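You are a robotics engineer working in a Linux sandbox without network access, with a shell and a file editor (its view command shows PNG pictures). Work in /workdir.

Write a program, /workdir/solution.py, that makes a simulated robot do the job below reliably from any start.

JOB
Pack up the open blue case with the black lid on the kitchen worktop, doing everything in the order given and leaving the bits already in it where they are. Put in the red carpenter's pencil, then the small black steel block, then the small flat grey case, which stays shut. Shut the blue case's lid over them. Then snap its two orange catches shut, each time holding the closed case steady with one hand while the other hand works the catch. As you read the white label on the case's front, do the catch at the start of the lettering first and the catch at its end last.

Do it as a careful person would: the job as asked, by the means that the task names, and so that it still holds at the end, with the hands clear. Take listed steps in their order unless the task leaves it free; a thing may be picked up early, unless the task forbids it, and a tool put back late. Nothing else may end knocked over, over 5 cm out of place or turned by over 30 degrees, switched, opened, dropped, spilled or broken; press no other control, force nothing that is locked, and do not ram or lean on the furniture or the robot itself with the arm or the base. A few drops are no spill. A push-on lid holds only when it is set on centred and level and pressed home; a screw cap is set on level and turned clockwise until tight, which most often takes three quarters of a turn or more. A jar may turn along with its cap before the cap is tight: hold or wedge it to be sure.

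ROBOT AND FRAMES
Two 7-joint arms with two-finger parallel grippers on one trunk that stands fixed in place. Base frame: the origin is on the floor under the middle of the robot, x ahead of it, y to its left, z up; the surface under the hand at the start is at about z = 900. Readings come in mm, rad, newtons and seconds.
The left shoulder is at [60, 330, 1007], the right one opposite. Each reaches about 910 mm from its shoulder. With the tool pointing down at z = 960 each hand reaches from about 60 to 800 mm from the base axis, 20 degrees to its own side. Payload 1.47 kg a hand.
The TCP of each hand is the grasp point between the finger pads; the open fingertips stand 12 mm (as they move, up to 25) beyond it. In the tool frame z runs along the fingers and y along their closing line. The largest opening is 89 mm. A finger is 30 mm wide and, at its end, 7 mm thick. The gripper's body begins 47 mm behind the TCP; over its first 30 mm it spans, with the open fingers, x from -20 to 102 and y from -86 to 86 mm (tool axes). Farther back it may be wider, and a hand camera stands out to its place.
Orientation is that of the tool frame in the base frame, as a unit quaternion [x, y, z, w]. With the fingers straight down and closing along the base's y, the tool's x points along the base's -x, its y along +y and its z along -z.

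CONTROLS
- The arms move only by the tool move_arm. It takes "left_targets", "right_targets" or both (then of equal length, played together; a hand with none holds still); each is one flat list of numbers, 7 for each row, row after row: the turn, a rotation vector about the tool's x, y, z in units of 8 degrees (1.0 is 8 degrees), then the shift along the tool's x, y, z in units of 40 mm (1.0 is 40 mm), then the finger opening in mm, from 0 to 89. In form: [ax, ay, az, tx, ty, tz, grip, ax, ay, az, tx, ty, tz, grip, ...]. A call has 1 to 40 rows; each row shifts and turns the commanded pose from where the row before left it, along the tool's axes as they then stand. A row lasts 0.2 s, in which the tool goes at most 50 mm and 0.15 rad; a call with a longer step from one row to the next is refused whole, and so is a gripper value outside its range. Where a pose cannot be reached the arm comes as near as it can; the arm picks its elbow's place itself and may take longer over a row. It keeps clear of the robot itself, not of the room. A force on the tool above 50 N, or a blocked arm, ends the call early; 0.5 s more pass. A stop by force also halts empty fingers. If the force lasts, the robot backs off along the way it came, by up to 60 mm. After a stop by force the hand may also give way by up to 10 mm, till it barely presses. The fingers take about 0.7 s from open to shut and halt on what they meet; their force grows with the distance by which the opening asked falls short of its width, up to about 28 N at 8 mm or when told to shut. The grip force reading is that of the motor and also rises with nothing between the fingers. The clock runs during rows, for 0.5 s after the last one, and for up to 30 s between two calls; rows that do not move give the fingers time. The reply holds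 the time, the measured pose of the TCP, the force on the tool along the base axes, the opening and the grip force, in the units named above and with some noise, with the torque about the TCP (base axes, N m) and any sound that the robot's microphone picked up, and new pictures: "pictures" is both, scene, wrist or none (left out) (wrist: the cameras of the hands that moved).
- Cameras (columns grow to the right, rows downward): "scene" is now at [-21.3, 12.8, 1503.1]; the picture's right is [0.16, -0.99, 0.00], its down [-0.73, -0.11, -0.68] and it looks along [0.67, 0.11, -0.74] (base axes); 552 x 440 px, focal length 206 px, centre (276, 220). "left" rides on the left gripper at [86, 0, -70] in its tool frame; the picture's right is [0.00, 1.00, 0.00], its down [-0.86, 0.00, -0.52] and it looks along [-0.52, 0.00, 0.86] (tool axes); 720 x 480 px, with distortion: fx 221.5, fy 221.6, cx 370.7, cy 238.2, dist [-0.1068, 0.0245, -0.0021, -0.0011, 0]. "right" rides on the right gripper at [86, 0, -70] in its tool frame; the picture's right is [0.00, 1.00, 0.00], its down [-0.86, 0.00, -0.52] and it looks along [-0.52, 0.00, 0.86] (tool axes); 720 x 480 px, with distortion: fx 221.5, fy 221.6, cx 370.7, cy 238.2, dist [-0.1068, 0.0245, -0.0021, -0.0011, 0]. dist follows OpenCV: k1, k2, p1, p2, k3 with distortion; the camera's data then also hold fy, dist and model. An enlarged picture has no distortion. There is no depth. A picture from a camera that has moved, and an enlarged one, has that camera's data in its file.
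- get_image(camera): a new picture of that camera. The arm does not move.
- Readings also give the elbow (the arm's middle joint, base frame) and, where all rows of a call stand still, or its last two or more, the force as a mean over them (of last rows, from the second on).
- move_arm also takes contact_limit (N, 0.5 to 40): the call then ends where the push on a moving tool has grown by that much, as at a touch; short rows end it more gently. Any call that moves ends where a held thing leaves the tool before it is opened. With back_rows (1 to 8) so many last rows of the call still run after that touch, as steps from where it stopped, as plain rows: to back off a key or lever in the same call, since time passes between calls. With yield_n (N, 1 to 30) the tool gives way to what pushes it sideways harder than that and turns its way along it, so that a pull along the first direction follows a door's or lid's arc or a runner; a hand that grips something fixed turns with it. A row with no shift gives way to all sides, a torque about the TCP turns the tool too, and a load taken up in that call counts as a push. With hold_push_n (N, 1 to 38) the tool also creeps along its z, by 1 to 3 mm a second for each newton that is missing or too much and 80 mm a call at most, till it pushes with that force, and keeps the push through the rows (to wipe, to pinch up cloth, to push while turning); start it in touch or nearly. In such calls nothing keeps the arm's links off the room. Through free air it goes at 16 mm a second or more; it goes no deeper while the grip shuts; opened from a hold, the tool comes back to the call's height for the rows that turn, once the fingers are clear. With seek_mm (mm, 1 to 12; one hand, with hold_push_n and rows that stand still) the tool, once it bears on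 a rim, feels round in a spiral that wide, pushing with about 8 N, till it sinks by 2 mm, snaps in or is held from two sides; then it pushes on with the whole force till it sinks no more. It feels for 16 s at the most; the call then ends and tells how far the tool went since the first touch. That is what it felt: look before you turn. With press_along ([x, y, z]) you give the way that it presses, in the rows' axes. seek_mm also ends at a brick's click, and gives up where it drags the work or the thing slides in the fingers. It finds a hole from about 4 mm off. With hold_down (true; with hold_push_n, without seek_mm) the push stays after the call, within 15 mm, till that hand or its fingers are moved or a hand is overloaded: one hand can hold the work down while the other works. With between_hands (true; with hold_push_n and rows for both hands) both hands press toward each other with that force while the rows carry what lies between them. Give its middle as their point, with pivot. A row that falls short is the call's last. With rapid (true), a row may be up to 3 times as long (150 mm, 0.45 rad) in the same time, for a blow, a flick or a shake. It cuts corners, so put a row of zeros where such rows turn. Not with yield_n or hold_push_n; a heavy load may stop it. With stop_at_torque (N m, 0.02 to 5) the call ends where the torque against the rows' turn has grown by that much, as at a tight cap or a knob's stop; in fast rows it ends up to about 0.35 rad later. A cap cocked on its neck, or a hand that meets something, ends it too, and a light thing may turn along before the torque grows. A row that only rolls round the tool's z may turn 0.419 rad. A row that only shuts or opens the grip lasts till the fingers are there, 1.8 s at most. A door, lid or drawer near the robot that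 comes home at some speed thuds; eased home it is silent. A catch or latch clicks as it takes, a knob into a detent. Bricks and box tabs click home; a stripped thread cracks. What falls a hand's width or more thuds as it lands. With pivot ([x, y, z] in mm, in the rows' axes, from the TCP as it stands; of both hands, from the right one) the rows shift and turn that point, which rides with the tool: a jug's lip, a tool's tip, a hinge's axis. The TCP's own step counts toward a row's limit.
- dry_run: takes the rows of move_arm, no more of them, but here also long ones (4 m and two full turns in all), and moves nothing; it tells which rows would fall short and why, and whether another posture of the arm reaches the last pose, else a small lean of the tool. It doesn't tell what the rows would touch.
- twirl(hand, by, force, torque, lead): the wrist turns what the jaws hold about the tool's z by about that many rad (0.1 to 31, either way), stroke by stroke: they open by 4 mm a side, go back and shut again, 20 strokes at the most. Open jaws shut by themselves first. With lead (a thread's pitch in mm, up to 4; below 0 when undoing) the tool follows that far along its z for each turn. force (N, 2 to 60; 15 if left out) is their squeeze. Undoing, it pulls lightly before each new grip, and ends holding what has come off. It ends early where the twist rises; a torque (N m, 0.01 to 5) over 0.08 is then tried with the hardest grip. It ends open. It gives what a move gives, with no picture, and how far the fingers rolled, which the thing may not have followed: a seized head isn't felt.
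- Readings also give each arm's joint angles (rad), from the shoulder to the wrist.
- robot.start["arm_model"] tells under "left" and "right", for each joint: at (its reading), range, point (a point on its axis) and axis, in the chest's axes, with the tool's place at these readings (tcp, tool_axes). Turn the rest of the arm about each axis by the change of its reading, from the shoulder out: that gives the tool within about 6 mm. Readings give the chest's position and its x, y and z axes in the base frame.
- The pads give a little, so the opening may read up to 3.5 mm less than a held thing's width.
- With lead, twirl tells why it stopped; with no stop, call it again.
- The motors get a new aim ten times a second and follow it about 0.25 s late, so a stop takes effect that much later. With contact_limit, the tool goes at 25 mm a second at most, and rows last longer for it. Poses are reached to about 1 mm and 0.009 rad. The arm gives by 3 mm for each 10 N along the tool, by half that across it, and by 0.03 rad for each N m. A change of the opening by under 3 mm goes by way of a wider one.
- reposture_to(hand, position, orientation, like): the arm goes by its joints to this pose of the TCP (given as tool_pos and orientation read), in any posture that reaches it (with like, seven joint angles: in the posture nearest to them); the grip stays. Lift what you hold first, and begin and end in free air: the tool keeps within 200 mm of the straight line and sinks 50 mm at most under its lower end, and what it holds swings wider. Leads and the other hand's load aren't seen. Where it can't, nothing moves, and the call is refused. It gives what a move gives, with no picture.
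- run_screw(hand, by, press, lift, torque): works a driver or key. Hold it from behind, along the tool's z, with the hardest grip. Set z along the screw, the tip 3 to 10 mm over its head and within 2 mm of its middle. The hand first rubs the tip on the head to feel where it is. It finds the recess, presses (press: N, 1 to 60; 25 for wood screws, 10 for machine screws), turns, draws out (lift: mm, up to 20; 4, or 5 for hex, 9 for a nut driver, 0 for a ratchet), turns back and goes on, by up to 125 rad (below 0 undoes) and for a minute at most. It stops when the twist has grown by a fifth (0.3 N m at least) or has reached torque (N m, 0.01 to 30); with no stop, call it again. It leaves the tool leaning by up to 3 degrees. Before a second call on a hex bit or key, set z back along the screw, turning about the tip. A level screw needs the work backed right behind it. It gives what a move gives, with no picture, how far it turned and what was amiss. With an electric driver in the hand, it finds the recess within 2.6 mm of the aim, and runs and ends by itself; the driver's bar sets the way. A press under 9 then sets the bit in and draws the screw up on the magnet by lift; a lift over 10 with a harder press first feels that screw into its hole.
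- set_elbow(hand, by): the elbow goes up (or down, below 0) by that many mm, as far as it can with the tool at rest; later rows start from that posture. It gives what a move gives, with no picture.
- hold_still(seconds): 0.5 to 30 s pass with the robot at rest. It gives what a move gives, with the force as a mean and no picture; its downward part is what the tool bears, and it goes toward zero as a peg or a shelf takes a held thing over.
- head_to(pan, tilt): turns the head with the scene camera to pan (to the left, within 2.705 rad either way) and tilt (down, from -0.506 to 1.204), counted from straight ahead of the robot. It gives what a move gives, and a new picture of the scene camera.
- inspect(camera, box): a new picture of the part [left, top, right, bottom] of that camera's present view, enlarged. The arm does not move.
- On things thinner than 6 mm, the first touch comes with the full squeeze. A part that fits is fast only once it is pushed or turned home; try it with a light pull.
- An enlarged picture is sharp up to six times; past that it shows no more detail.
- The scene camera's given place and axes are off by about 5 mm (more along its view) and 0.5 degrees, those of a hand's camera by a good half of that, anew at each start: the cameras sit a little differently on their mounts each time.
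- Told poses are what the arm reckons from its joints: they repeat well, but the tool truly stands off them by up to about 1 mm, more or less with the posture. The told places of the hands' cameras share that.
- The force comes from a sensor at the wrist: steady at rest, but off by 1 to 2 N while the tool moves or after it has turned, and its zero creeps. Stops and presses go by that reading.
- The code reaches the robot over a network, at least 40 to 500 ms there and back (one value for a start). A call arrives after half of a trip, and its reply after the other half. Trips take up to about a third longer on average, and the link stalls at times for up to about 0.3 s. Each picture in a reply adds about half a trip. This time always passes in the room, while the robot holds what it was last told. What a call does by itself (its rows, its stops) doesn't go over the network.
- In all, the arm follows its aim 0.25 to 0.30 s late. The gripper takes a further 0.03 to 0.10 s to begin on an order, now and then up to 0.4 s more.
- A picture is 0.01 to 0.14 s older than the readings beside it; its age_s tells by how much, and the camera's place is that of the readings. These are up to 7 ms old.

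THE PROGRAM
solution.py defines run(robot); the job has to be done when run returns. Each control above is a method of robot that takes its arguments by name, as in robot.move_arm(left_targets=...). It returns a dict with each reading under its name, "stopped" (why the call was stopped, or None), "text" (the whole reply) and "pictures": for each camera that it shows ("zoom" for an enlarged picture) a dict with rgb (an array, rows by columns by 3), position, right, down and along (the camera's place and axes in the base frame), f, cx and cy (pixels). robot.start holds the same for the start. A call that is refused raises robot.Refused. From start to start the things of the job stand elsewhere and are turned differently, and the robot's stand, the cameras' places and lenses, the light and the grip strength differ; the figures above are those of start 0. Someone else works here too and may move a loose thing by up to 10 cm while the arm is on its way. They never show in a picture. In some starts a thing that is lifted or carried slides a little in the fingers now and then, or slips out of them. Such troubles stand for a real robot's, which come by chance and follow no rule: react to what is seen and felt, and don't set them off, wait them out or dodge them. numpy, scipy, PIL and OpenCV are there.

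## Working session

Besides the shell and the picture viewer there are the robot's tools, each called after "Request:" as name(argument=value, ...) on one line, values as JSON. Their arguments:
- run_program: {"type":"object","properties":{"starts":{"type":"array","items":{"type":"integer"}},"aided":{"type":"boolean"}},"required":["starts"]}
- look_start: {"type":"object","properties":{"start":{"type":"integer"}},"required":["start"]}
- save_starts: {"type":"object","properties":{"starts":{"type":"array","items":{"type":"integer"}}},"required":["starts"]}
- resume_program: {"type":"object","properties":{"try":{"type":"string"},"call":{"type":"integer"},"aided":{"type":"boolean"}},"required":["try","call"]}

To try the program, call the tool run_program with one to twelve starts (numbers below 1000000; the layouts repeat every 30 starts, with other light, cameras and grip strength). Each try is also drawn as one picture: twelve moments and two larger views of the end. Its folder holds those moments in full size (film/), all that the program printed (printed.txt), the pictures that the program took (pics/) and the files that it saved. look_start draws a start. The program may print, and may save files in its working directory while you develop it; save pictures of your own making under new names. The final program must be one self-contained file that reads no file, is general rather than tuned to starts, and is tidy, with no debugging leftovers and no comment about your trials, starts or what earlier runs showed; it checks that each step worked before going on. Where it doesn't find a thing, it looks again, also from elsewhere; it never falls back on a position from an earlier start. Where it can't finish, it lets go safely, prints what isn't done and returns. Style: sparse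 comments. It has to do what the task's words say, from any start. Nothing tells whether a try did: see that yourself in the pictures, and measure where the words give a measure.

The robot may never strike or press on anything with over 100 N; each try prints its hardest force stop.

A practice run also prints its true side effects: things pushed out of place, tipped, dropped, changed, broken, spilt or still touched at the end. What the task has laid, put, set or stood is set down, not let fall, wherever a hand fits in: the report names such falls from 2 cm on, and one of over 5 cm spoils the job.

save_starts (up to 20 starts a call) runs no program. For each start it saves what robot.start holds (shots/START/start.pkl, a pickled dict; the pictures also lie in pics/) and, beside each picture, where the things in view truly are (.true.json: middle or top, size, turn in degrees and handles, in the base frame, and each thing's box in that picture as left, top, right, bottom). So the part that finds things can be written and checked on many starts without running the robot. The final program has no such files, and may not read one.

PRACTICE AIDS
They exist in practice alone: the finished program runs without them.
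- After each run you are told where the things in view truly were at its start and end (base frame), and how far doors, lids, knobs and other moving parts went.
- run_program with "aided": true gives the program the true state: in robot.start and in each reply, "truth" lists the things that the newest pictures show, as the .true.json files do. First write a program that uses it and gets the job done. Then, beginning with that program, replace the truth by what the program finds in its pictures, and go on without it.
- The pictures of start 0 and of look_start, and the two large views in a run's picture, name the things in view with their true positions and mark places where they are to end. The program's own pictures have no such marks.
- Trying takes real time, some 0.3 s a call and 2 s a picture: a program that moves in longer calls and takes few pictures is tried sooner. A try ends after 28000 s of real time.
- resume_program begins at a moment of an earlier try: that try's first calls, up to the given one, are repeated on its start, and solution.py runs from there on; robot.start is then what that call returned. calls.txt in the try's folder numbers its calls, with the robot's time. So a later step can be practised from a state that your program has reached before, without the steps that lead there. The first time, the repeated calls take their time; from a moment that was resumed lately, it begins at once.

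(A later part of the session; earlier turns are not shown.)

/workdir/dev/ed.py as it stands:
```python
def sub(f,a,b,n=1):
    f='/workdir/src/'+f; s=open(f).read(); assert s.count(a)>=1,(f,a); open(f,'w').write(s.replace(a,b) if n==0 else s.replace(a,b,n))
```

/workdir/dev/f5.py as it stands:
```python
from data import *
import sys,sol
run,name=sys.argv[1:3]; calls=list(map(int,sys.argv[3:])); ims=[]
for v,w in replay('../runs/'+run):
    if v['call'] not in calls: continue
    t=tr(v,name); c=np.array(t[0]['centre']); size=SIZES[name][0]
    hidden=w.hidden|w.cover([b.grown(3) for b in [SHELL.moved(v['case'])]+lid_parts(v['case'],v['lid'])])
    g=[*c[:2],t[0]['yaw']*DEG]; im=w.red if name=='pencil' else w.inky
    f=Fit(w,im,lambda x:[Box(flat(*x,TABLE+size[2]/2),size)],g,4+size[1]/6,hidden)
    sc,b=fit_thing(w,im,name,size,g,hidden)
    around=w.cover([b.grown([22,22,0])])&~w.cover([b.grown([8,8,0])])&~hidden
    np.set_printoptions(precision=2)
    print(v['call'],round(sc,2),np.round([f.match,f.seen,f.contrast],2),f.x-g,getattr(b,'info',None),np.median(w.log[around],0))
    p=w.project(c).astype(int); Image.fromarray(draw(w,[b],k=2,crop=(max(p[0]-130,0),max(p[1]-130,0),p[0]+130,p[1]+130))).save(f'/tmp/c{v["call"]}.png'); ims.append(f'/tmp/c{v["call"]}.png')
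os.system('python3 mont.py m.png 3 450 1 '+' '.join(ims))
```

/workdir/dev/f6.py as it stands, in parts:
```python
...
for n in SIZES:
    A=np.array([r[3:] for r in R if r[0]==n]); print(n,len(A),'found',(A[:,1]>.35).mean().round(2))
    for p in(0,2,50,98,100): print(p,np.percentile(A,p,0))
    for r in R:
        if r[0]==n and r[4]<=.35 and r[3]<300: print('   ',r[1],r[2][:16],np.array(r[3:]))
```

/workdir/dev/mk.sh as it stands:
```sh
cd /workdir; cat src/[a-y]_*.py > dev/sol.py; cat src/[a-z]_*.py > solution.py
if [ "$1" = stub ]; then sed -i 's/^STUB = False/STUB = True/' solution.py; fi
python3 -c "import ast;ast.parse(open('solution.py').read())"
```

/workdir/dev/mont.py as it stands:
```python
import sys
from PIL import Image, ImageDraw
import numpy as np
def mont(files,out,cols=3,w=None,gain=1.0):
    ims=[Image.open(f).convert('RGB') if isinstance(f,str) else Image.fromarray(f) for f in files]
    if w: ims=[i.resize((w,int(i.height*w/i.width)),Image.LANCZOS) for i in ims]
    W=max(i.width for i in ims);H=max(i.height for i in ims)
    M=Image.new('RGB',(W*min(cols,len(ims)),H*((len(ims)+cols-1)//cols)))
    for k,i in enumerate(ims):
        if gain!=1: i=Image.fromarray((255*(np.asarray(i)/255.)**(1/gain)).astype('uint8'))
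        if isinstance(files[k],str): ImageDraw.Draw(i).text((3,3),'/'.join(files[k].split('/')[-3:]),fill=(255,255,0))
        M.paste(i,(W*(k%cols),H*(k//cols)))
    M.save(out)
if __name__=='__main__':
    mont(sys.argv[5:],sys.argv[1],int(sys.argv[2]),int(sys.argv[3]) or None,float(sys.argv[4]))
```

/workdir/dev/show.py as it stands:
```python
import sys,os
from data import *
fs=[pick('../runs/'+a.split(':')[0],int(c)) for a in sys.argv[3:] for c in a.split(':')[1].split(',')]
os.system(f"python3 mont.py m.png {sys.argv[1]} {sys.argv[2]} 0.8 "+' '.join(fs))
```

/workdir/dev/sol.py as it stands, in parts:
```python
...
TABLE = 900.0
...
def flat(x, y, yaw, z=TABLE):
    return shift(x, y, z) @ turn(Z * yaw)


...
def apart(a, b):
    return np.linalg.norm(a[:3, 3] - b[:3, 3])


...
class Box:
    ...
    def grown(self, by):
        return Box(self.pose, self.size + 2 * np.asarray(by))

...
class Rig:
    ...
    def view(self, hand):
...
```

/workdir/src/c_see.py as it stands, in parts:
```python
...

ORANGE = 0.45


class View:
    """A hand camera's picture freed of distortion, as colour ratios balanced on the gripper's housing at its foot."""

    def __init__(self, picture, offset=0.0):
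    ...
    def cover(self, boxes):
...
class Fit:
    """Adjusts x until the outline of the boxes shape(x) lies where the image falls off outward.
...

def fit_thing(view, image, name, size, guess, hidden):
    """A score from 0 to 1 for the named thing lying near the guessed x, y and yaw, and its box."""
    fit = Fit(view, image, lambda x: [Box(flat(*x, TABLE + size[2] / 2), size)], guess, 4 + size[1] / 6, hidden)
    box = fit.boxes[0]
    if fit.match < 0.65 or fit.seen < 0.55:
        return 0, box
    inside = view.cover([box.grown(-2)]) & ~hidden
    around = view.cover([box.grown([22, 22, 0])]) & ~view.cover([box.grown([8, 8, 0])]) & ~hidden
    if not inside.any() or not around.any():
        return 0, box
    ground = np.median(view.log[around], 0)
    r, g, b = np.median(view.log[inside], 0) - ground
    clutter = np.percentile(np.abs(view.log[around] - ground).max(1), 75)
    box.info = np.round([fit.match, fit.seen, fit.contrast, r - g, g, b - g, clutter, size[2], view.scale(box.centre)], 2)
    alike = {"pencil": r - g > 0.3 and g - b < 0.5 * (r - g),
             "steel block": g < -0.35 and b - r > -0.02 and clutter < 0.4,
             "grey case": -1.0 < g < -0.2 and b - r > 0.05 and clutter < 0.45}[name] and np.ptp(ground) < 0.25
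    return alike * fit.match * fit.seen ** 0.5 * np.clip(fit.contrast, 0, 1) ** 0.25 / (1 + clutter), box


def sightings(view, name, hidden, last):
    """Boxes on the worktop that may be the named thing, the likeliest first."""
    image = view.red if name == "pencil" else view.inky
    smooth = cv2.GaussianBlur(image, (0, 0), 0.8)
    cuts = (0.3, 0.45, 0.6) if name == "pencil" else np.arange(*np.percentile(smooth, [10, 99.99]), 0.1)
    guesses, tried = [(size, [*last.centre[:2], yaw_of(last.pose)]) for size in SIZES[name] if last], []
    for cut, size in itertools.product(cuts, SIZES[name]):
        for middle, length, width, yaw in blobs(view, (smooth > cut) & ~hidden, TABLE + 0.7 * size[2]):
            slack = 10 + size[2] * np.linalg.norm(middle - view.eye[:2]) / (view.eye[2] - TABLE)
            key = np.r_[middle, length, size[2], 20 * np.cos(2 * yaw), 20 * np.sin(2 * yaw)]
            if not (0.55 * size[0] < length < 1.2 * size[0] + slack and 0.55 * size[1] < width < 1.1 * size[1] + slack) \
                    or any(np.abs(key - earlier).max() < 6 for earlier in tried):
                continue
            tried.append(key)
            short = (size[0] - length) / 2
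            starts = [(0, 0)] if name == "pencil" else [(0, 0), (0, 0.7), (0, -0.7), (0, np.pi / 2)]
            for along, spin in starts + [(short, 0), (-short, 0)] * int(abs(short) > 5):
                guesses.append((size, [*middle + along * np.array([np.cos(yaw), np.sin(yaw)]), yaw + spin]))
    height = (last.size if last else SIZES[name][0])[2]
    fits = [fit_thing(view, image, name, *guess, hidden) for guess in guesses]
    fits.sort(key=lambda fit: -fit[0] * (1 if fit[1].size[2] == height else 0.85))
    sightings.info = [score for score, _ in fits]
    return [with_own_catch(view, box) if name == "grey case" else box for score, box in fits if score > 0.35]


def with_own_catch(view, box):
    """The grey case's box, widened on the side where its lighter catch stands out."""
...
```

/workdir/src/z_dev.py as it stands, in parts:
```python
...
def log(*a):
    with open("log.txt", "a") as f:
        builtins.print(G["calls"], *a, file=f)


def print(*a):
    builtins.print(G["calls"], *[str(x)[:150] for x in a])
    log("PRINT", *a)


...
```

```bash
cd /workdir/dev; cat > f9.py <<'E'
import pickle,numpy as np,itertools
np.set_printoptions(precision=2,suppress=True,linewidth=200)
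R=sum(pickle.load(open('cands.pkl','rb')).values(),[])
ks='match seen contrast rg g br cl cc rough ptp d'.split()
COL={'pencil':[(.5,1.2),(-1.2,-.3),(-1.4,-.3)],'steel block':[(-.1,.02),(-1.5,-.7),(-.03,.22)],'grey case':[(-.1,-.04),(-.7,-.35),(.12,.22)]}
def doubt(r):
    c=COL[r['name']]
    T=[(r['rg'],*c[0],.08),(r['g'],*c[1],.2),(r['br'],*c[2],.06),(r['match'],.92,1,.15),(r['seen'],1,1,.4),(r['cc'],0,.04,.04),(r['cl'],0,.25,.3),(r['rough'],0,.025,.02),(r['ptp'],0,.12,.1)]
    return sum(((v-np.clip(v,a,b))/t)**2 for v,a,b,t in T)
def old(r):
    n=r['name']; al={'pencil':r['rg']>.3,'steel block':r['g']<-.35 and r['br']>-.02 and r['cl']<.4,'grey case':-1<r['g']<-.2 and r['br']>.05 and r['cl']<.45}[n] and r['ptp']<.25
    return r['match']>.65 and al*r['match']*r['seen']**.5*min(max(r['contrast'],0),1)**.25/(1+r['cl'])>.35
for n in COL:
    T=[r for r in R if r['name']==n and r['err']<12]; F=[r for r in R if r['name']==n and r['err']>40]
    print(n,len(T),len(F),'old',sum(map(old,T)),sum(map(old,F)),[(t,sum(doubt(r)<t for r in T),sum(doubt(r)<t for r in F)) for t in(1,2,3,4,5,6,8)])
    print(' true worst',np.sort([doubt(r) for r in T])[-8:])
    for r in sorted(F,key=doubt)[:12]:
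        if doubt(r)<5: print('   ',r['run'],r['call'],r['c'].round(),round(doubt(r),1),np.array([r[k] for k in ks]))
E
python3 f9.py | sed 's/np.int64//g'
```

```text
pencil 67 0 old 66 0 [(1, (60), 0), (2, (65), 0), (3, (66), 0), (4, (66), 0), (5, (67), 0), (6, (67), 0), (8, (67), 0)]
 true worst [0.85 1.07 1.21 1.34 1.5  1.85 2.58 4.24]
steel block 101 489 old 95 36 [(1, (94), (6)), (2, (99), (18)), (3, (99), (33)), (4, (101), (40)), (5, (101), (56)), (6, (101), (74)), (8, (101), (102))]
 true worst [0.9  1.   1.17 1.17 1.27 1.89 3.33 3.67]
    012_start15 4 [539. 540. 909.] 0.1 [  0.86   1.     0.66   0.02  -0.69  -0.02   0.17   0.03   0.02   0.09 380.45]
    011_start15 4 [544. 544. 909.] 0.4 [  0.89   1.     0.53  -0.01  -0.58   0.01   0.23   0.04   0.02   0.07 383.09]
    011_start15 44 [561. 641. 918.] 0.6 [  1.     1.     0.6    0.04  -0.6   -0.03   0.28   0.06   0.01   0.06 153.84]
    011_start15 55 [579. 618. 909.] 0.7 [  0.81   1.     0.84   0.03  -0.84  -0.04   0.14   0.05   0.01   0.07 276.2 ]
    011_start15 30 [545. 619. 918.] 0.9 [  1.     1.     0.68   0.02  -0.53  -0.01   0.31   0.06   0.01   0.04 153.59]
    011_start15 49 [578. 626. 909.] 0.9 [  1.     1.     0.6    0.04  -0.52  -0.05   0.15   0.04   0.01   0.06 277.25]
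    011_start15 38 [656. 632. 918.] 1.0 [  1.     1.     0.67   0.03  -0.53  -0.05   0.22   0.05   0.01   0.1  153.48]
    011_start16 4 [541. 603. 909.] 1.1 [  0.89   1.     0.55   0.03  -0.5   -0.04   0.16   0.03   0.02   0.1  402.92]
    011_start22 66 [286. 285. 909.] 1.2 [  0.82   0.72   0.31   0.01  -0.67   0.05   0.11   0.06   0.02   0.11 566.33]
    011_start15 33 [568. 583. 909.] 1.3 [  1.     1.     0.65   0.05  -0.55  -0.08   0.19   0.03   0.01   0.08 281.86]
    013_start42 9 [ 278. -214.  918.] 1.3 [  0.9    0.59   1.23   0.02  -1.49  -0.06   0.04   0.02   0.     0.03 391.68]
    011_start15 36 [629. 584. 918.] 1.4 [  1.     1.     0.8    0.03  -0.6   -0.05   0.26   0.08   0.01   0.13 152.8 ]
grey case 116 139 old 114 8 [(1, (105), (0)), (2, (115), (2)), (3, (115), (3)), (4, (116), (6)), (5, (116), (7)), (6, (116), (11)), (8, (116), (16))]
 true worst [1.15 1.18 1.27 1.6  1.73 1.73 1.79 3.23]
    012_start20 12 [645. 456. 916.] 1.5 [  0.81   0.64   0.51  -0.11  -0.39   0.16   0.13   0.06   0.01   0.09 164.49]
    013_start40 75 [ 315. -391.  916.] 1.9 [  0.77   0.84   0.36  -0.08  -0.81   0.11   0.39   0.06   0.01   0.12 375.72]
    011_start15 69 [ 213. -386.  916.] 2.2 [  0.85   0.56   0.8   -0.05  -0.74   0.12   0.25   0.07   0.01   0.03 377.22]
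    012_start15 37 [ 213. -384.  916.] 3.3 [  0.72   0.73   0.78  -0.06  -0.69   0.13   0.29   0.08   0.01   0.02 387.77]
    012_start20 32 [ 214. -246.  916.] 3.5 [  0.7    0.6    0.34  -0.02  -0.3    0.09   0.2    0.03   0.01   0.04 298.35]
    013_start40 75 [ 335. -362.  916.] 3.6 [  0.74   0.7    0.32  -0.02  -0.59   0.08   0.36   0.03   0.05   0.12 354.51]
    011_start8 105 [ 211. -351.  916.] 4.1 [  0.67   0.64   0.39  -0.05  -0.49   0.08   0.33   0.04   0.01   0.13 376.59]
```

```bash
cd /workdir/dev; python3 show.py 2 700 011_start15:4,44,55 011_start16:4
```

```text
(no output)
```

View /workdir/dev/m.png

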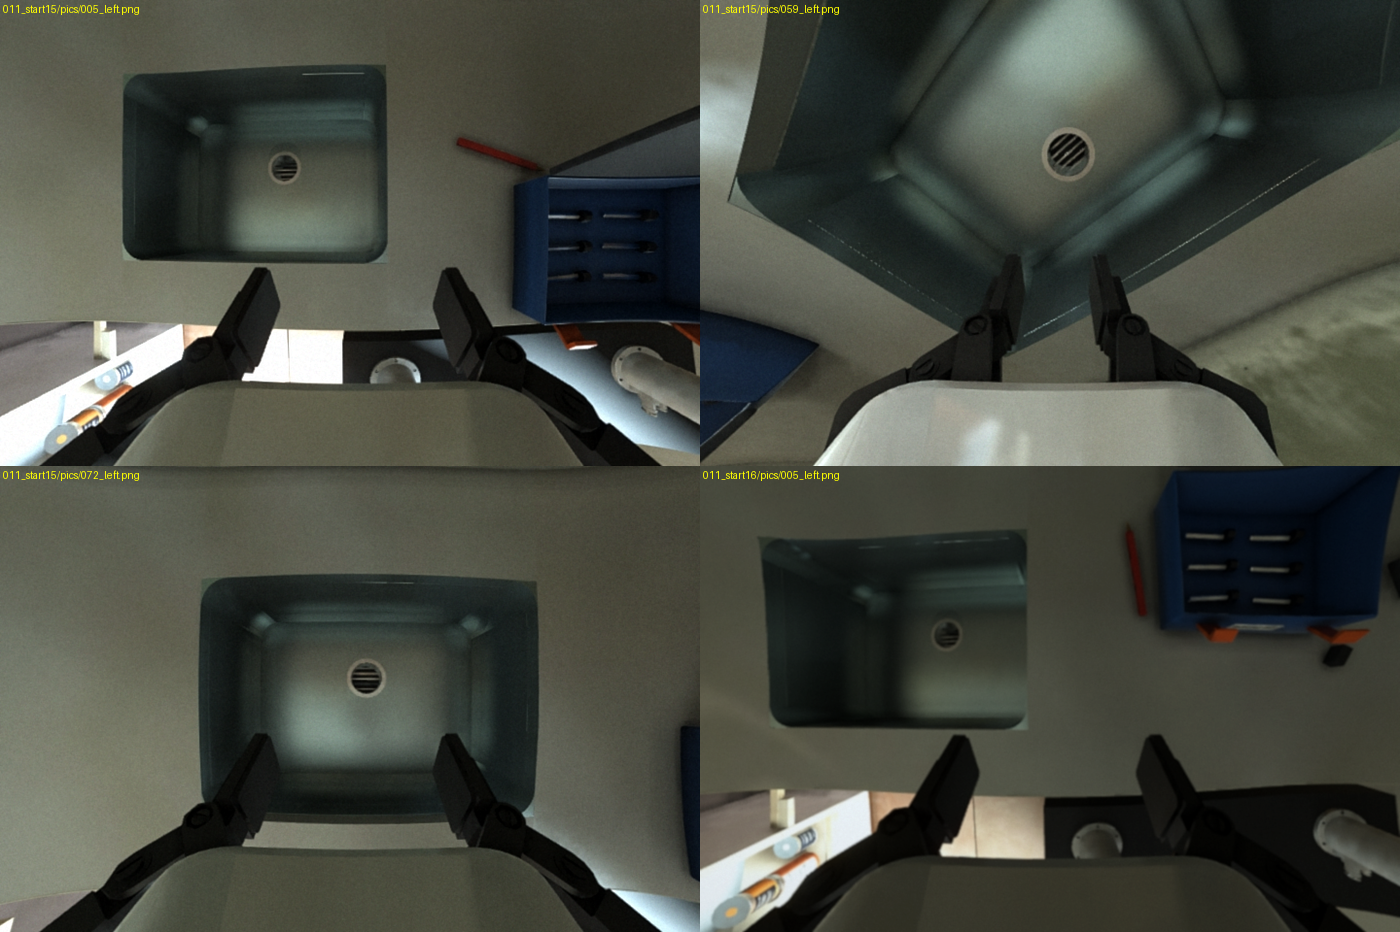

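```bash
cd /workdir/dev; sed -e "s/,(r\['rough'\],0,.025,.02)//; s/(r\['match'\],.92,1,.15)/(r['match'],1,1,.19),(r['contrast'],1,9,1)/" f9.py | python3 - | sed 's/np.int64//g' | grep -v '^    '
python3 - <<'E'
from ed import sub
s=open('../src/c_see.py').read()
a=s.index('def fit_thing'); b=s.index('def sightings')
s=s[:a]+'''def fit_thing(view, image, name, size, guess, hidden):
    """How doubtful it is that the named thing lies near the guessed x, y and yaw, and its box."""
    fit = Fit(view, image, lambda x: [Box(flat(*x, TABLE + size[2] / 2), size)], guess, 4 + size[1] / 6, hidden)
    box = fit.boxes[0]
    if fit.match < 0.55 or fit.seen < 0.55:
        return np.inf, box
    inside = view.cover([box.grown(-2)]) & ~hidden
    around = view.cover([box.grown([22, 22, 0])]) & ~view.cover([box.grown([8, 8, 0])]) & ~hidden
    if not inside.any() or not around.any():
        return np.inf, box
    ground = np.median(view.log[around], 0)
    r, g, b = np.median(view.log[inside], 0) - ground
    stains = view.log[around] - ground
    shading, tinting = np.percentile([np.abs(stains).max(1), np.abs(stains[:, 2] - stains[:, 0])], 75, axis=1)
    marks = [(value, *usual) for value, usual in zip((r - g, g, b - r), COLOURS[name])]
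    marks += [(fit.match, 1, 1, 0.19), (fit.seen, 1, 1, 0.4), (fit.contrast, 1, np.inf, 1),
              (np.ptp(ground), 0, 0.12, 0.1), (shading, 0, 0.25, 0.3), (tinting, 0, 0.04, 0.04)]
    box.info = np.round([m[0] for m in marks], 2)
    return sum(((value - np.clip(value, low, high)) / slack) ** 2 for value, low, high, slack in marks), box


'''+s[b:]
open('../src/c_see.py','w').write(s)
sub('c_see.py','''ORANGE = 0.45
''','''ORANGE = 0.45
# Redness, brightness and blueness against the worktop, each as (lowest usual, highest usual, slack).
COLOURS = {"pencil": [(0.5, 1.2, 0.1), (-1.2, -0.3, 0.3), (-1.4, -0.3, 0.1)],
           "steel block": [(-0.1, 0.02, 0.08), (-1.5, -0.7, 0.2), (-0.03, 0.22, 0.06)],
           "grey case": [(-0.1, -0.04, 0.08), (-0.7, -0.35, 0.2), (0.12, 0.22, 0.06)]}
''')
sub('c_see.py','''    fits.sort(key=lambda fit: -fit[0] * (1 if fit[1].size[2] == height else 0.85))
    sightings.info = [score for score, _ in fits]
    return [with_own_catch(view, box) if name == "grey case" else box for score, box in fits if score > 0.35]
''','''    fits.sort(key=lambda fit: fit[0] + 0.6 * (fit[1].size[2] != height))
    sightings.info = [score for score, _ in fits]
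    return [with_own_catch(view, box) if name == "grey case" else box for doubt, box in fits
            if doubt < (9 if last and apart(box.pose, last.pose) < 12 else 4)]
''')
E
sh mk.sh; sed -i 's/(A\[:,1\]>.35)/(A[:,1]<4)/; s/r\[4\]<=.35/r[4]>2.5/' f6.py; export OMP_NUM_THREADS=1; python3 f6.py '01[123]_*'
```

```text
pencil 67 0 old 66 0 [(1, (58), 0), (2, (63), 0), (3, (66), 0), (4, (66), 0), (5, (67), 0), (6, (67), 0), (8, (67), 0)]
 true worst [1.44 1.67 1.8  1.88 2.09 2.25 2.93 4.37]
steel block 101 489 old 95 36 [(1, (92), (4)), (2, (98), (16)), (3, (99), (27)), (4, (100), (38)), (5, (101), (51)), (6, (101), (68)), (8, (101), (109))]
 true worst [1.18 1.18 1.19 1.2  1.87 2.19 3.88 4.06]
grey case 116 139 old 114 8 [(1, (90), (0)), (2, (111), (0)), (3, (115), (4)), (4, (116), (6)), (5, (116), (8)), (6, (116), (11)), (8, (116), (15))]
 true worst [1.64 1.7  1.97 2.29 2.35 2.4  2.46 3.83]
d sc match seen contrast r-g g b-r clutter ptp err
pencil 55 found 0.96
0 [179.41   0.05   0.53   0.72   0.36   0.34  -1.    -1.07   0.07   0.01   0.28]
2 [180.7    0.07   0.58   0.77   0.38   0.42  -0.98  -1.06   0.07   0.02   0.31]
50 [304.3    0.17   1.     1.     0.63   0.84  -0.81  -0.92   0.12   0.05   2.09]
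98 [410.39   5.14   1.     1.     0.74   0.94  -0.34  -0.33   0.3    0.17   5.02]
100 [415.17    nan   1.     1.     0.77   0.94  -0.16  -0.25   0.35   0.18   5.63]
    012_start22:20 approach [193.81   3.83   0.98   1.     0.36   0.34  -0.16  -0.25   0.31   0.02   1.15]
steel block 90 found 0.98
0 [181.09   0.03   0.74   0.55   0.4   -0.16  -1.24  -0.04   0.05   0.     0.07]
2 [183.88   0.04   0.82   0.57   0.46  -0.12  -1.22  -0.03   0.05   0.     0.35]
50 [294.11   0.18   1.     1.     0.68  -0.03  -0.96   0.07   0.11   0.04   1.59]
98 [414.64   3.73   1.     1.     0.94   0.02  -0.65   0.24   0.24   0.15   4.73]
100 [419.25   9.2    1.     1.     1.     0.02  -0.52   0.3    0.38   0.16   5.05]
    011_start8:59 approach [196.11   7.66   1.     1.     0.66  -0.15  -0.83   0.25   0.38   0.15   1.3 ]
    011_start8:89 approach [196.     9.2    0.99   1.     0.57  -0.16  -0.73   0.3    0.37   0.15   2.  ]
grey case 155 found 0.99
0 [170.42   0.14   0.63   0.56   0.3   -0.09  -0.71   0.1    0.07   0.     0.51]
2 [185.8    0.16   0.71   0.58   0.32  -0.09  -0.71   0.13   0.08   0.     0.62]
50 [353.37   0.57   0.91   1.     0.58  -0.07  -0.61   0.17   0.16   0.04   2.42]
98 [417.25   2.81   0.96   1.     0.76  -0.05  -0.32   0.22   0.48   0.13   4.93]
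100 [419.23   4.28   0.97   1.     0.77  -0.03  -0.32   0.22   0.65   0.15   6.63]
    013_start41:39 approach [173.17   2.51   0.88   1.     0.41  -0.06  -0.64   0.15   0.65   0.09   0.62]
    013_start41:71 approach [187.16   2.75   0.74   0.75   0.36  -0.07  -0.49   0.19   0.29   0.03   2.42]
    013_start42:51 search.look_at [283.49   2.56   0.73   1.     0.39  -0.07  -0.5    0.16   0.3    0.07   2.06]
    013_start42:63 search.look_at [282.9    4.28   0.63   1.     0.41  -0.07  -0.49   0.17   0.3    0.07   1.5 ]
    013_start42:71 search.look_at [283.28   3.91   0.66   1.     0.39  -0.07  -0.51   0.16   0.32   0.07   1.33]
numpy/lib/_function_base_impl.py:4671: RuntimeWarning: invalid value encountered in subtract
  diff_b_a = subtract(b, a)
```

```bash
cd /workdir/dev; python3 f5.py 012_start22 pencil 20; python3 f5.py 011_start8 'steel block' 59 89;  python3 f5.py 013_start42 'grey case' 63; python3 f5.py 013_start41 'grey case' 39 71; python3 mont.py m.png 3 400 1 /tmp/c{20,59,89,63,39,71}.png
```

```text
20 3.79 [0.98 1.   0.37] [-7.25 -8.25 -0.01] [ 0.34 -0.16 -0.25  0.98  1.    0.37  0.02  0.3   0.06] [4.19 4.17 4.19]
59 7.66 [1.   1.   0.66] [ 0.56  1.18 -0.  ] [-0.15 -0.83  0.25  1.    1.    0.66  0.15  0.38  0.14] [4.55 4.43 4.4 ]
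89 9.2 [0.99 1.   0.57] [ 1.33  1.5  -0.01] [-0.16 -0.73  0.3   0.99  1.    0.57  0.15  0.37  0.14] [4.48 4.35 4.33]
63 4.28 [0.63 1.   0.41] [ 1.44 -0.4   0.01] [-0.07 -0.49  0.17  0.63  1.    0.41  0.07  0.3   0.05] [4.59 4.59 4.65]
39 2.42 [0.88 1.   0.41] [0.62 0.01 0.  ] [-0.06 -0.64  0.15  0.88  1.    0.41  0.09  0.64  0.03] [4.45 4.43 4.36]
71 2.75 [0.74 0.75 0.36] [ 0.37  2.39 -0.03] [-0.07 -0.49  0.19  0.74  0.75  0.36  0.03  0.29  0.05] [4.25 4.24 4.22]
```

View /workdir/dev/m.png

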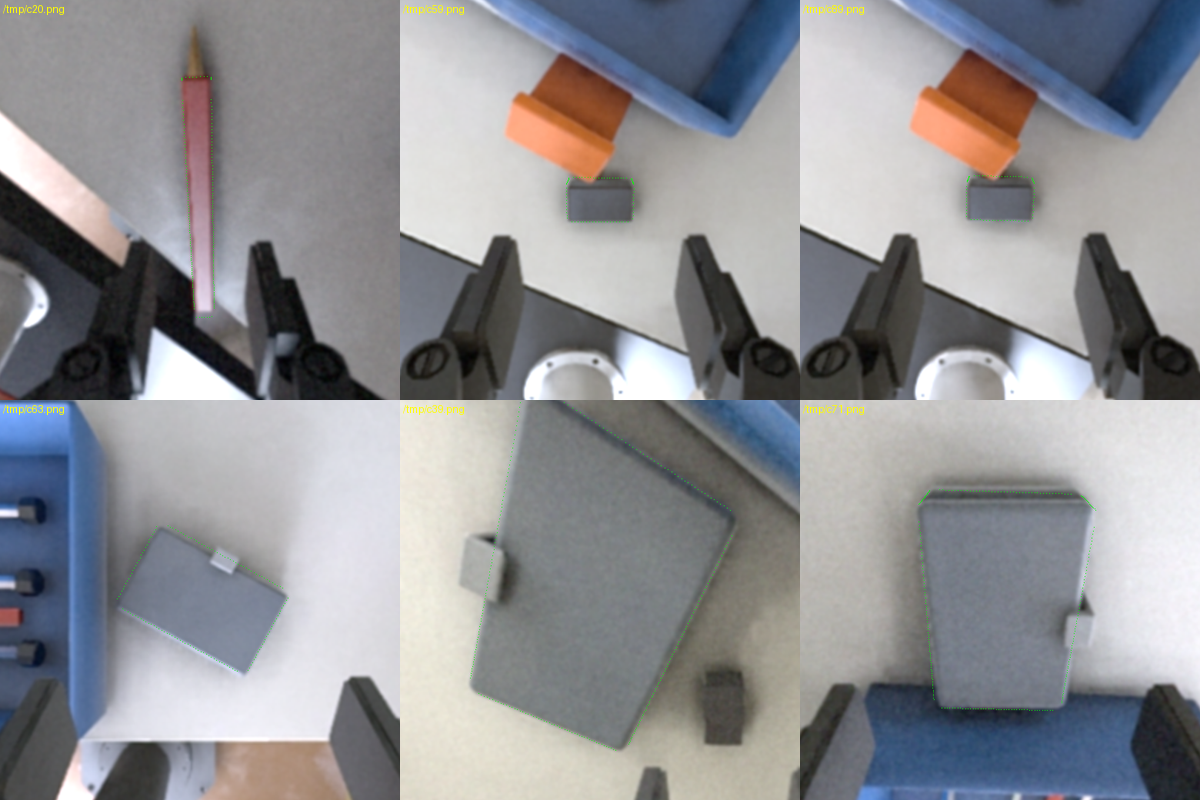

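```bash
cd /workdir/dev; python3 - <<'E'
from ed import sub
sub('c_see.py','[(0.5, 1.2, 0.1), (-1.2, -0.3, 0.3), (-1.4, -0.3, 0.1)]','[(0.4, 1.2, 0.1), (-1.2, -0.1, 0.3), (-1.4, -0.3, 0.1)]')
sub('c_see.py','(0.3, 0.45, 0.6)','(0.2, 0.3, 0.45, 0.6)')
E
sh mk.sh
```

```text
(no output)
```

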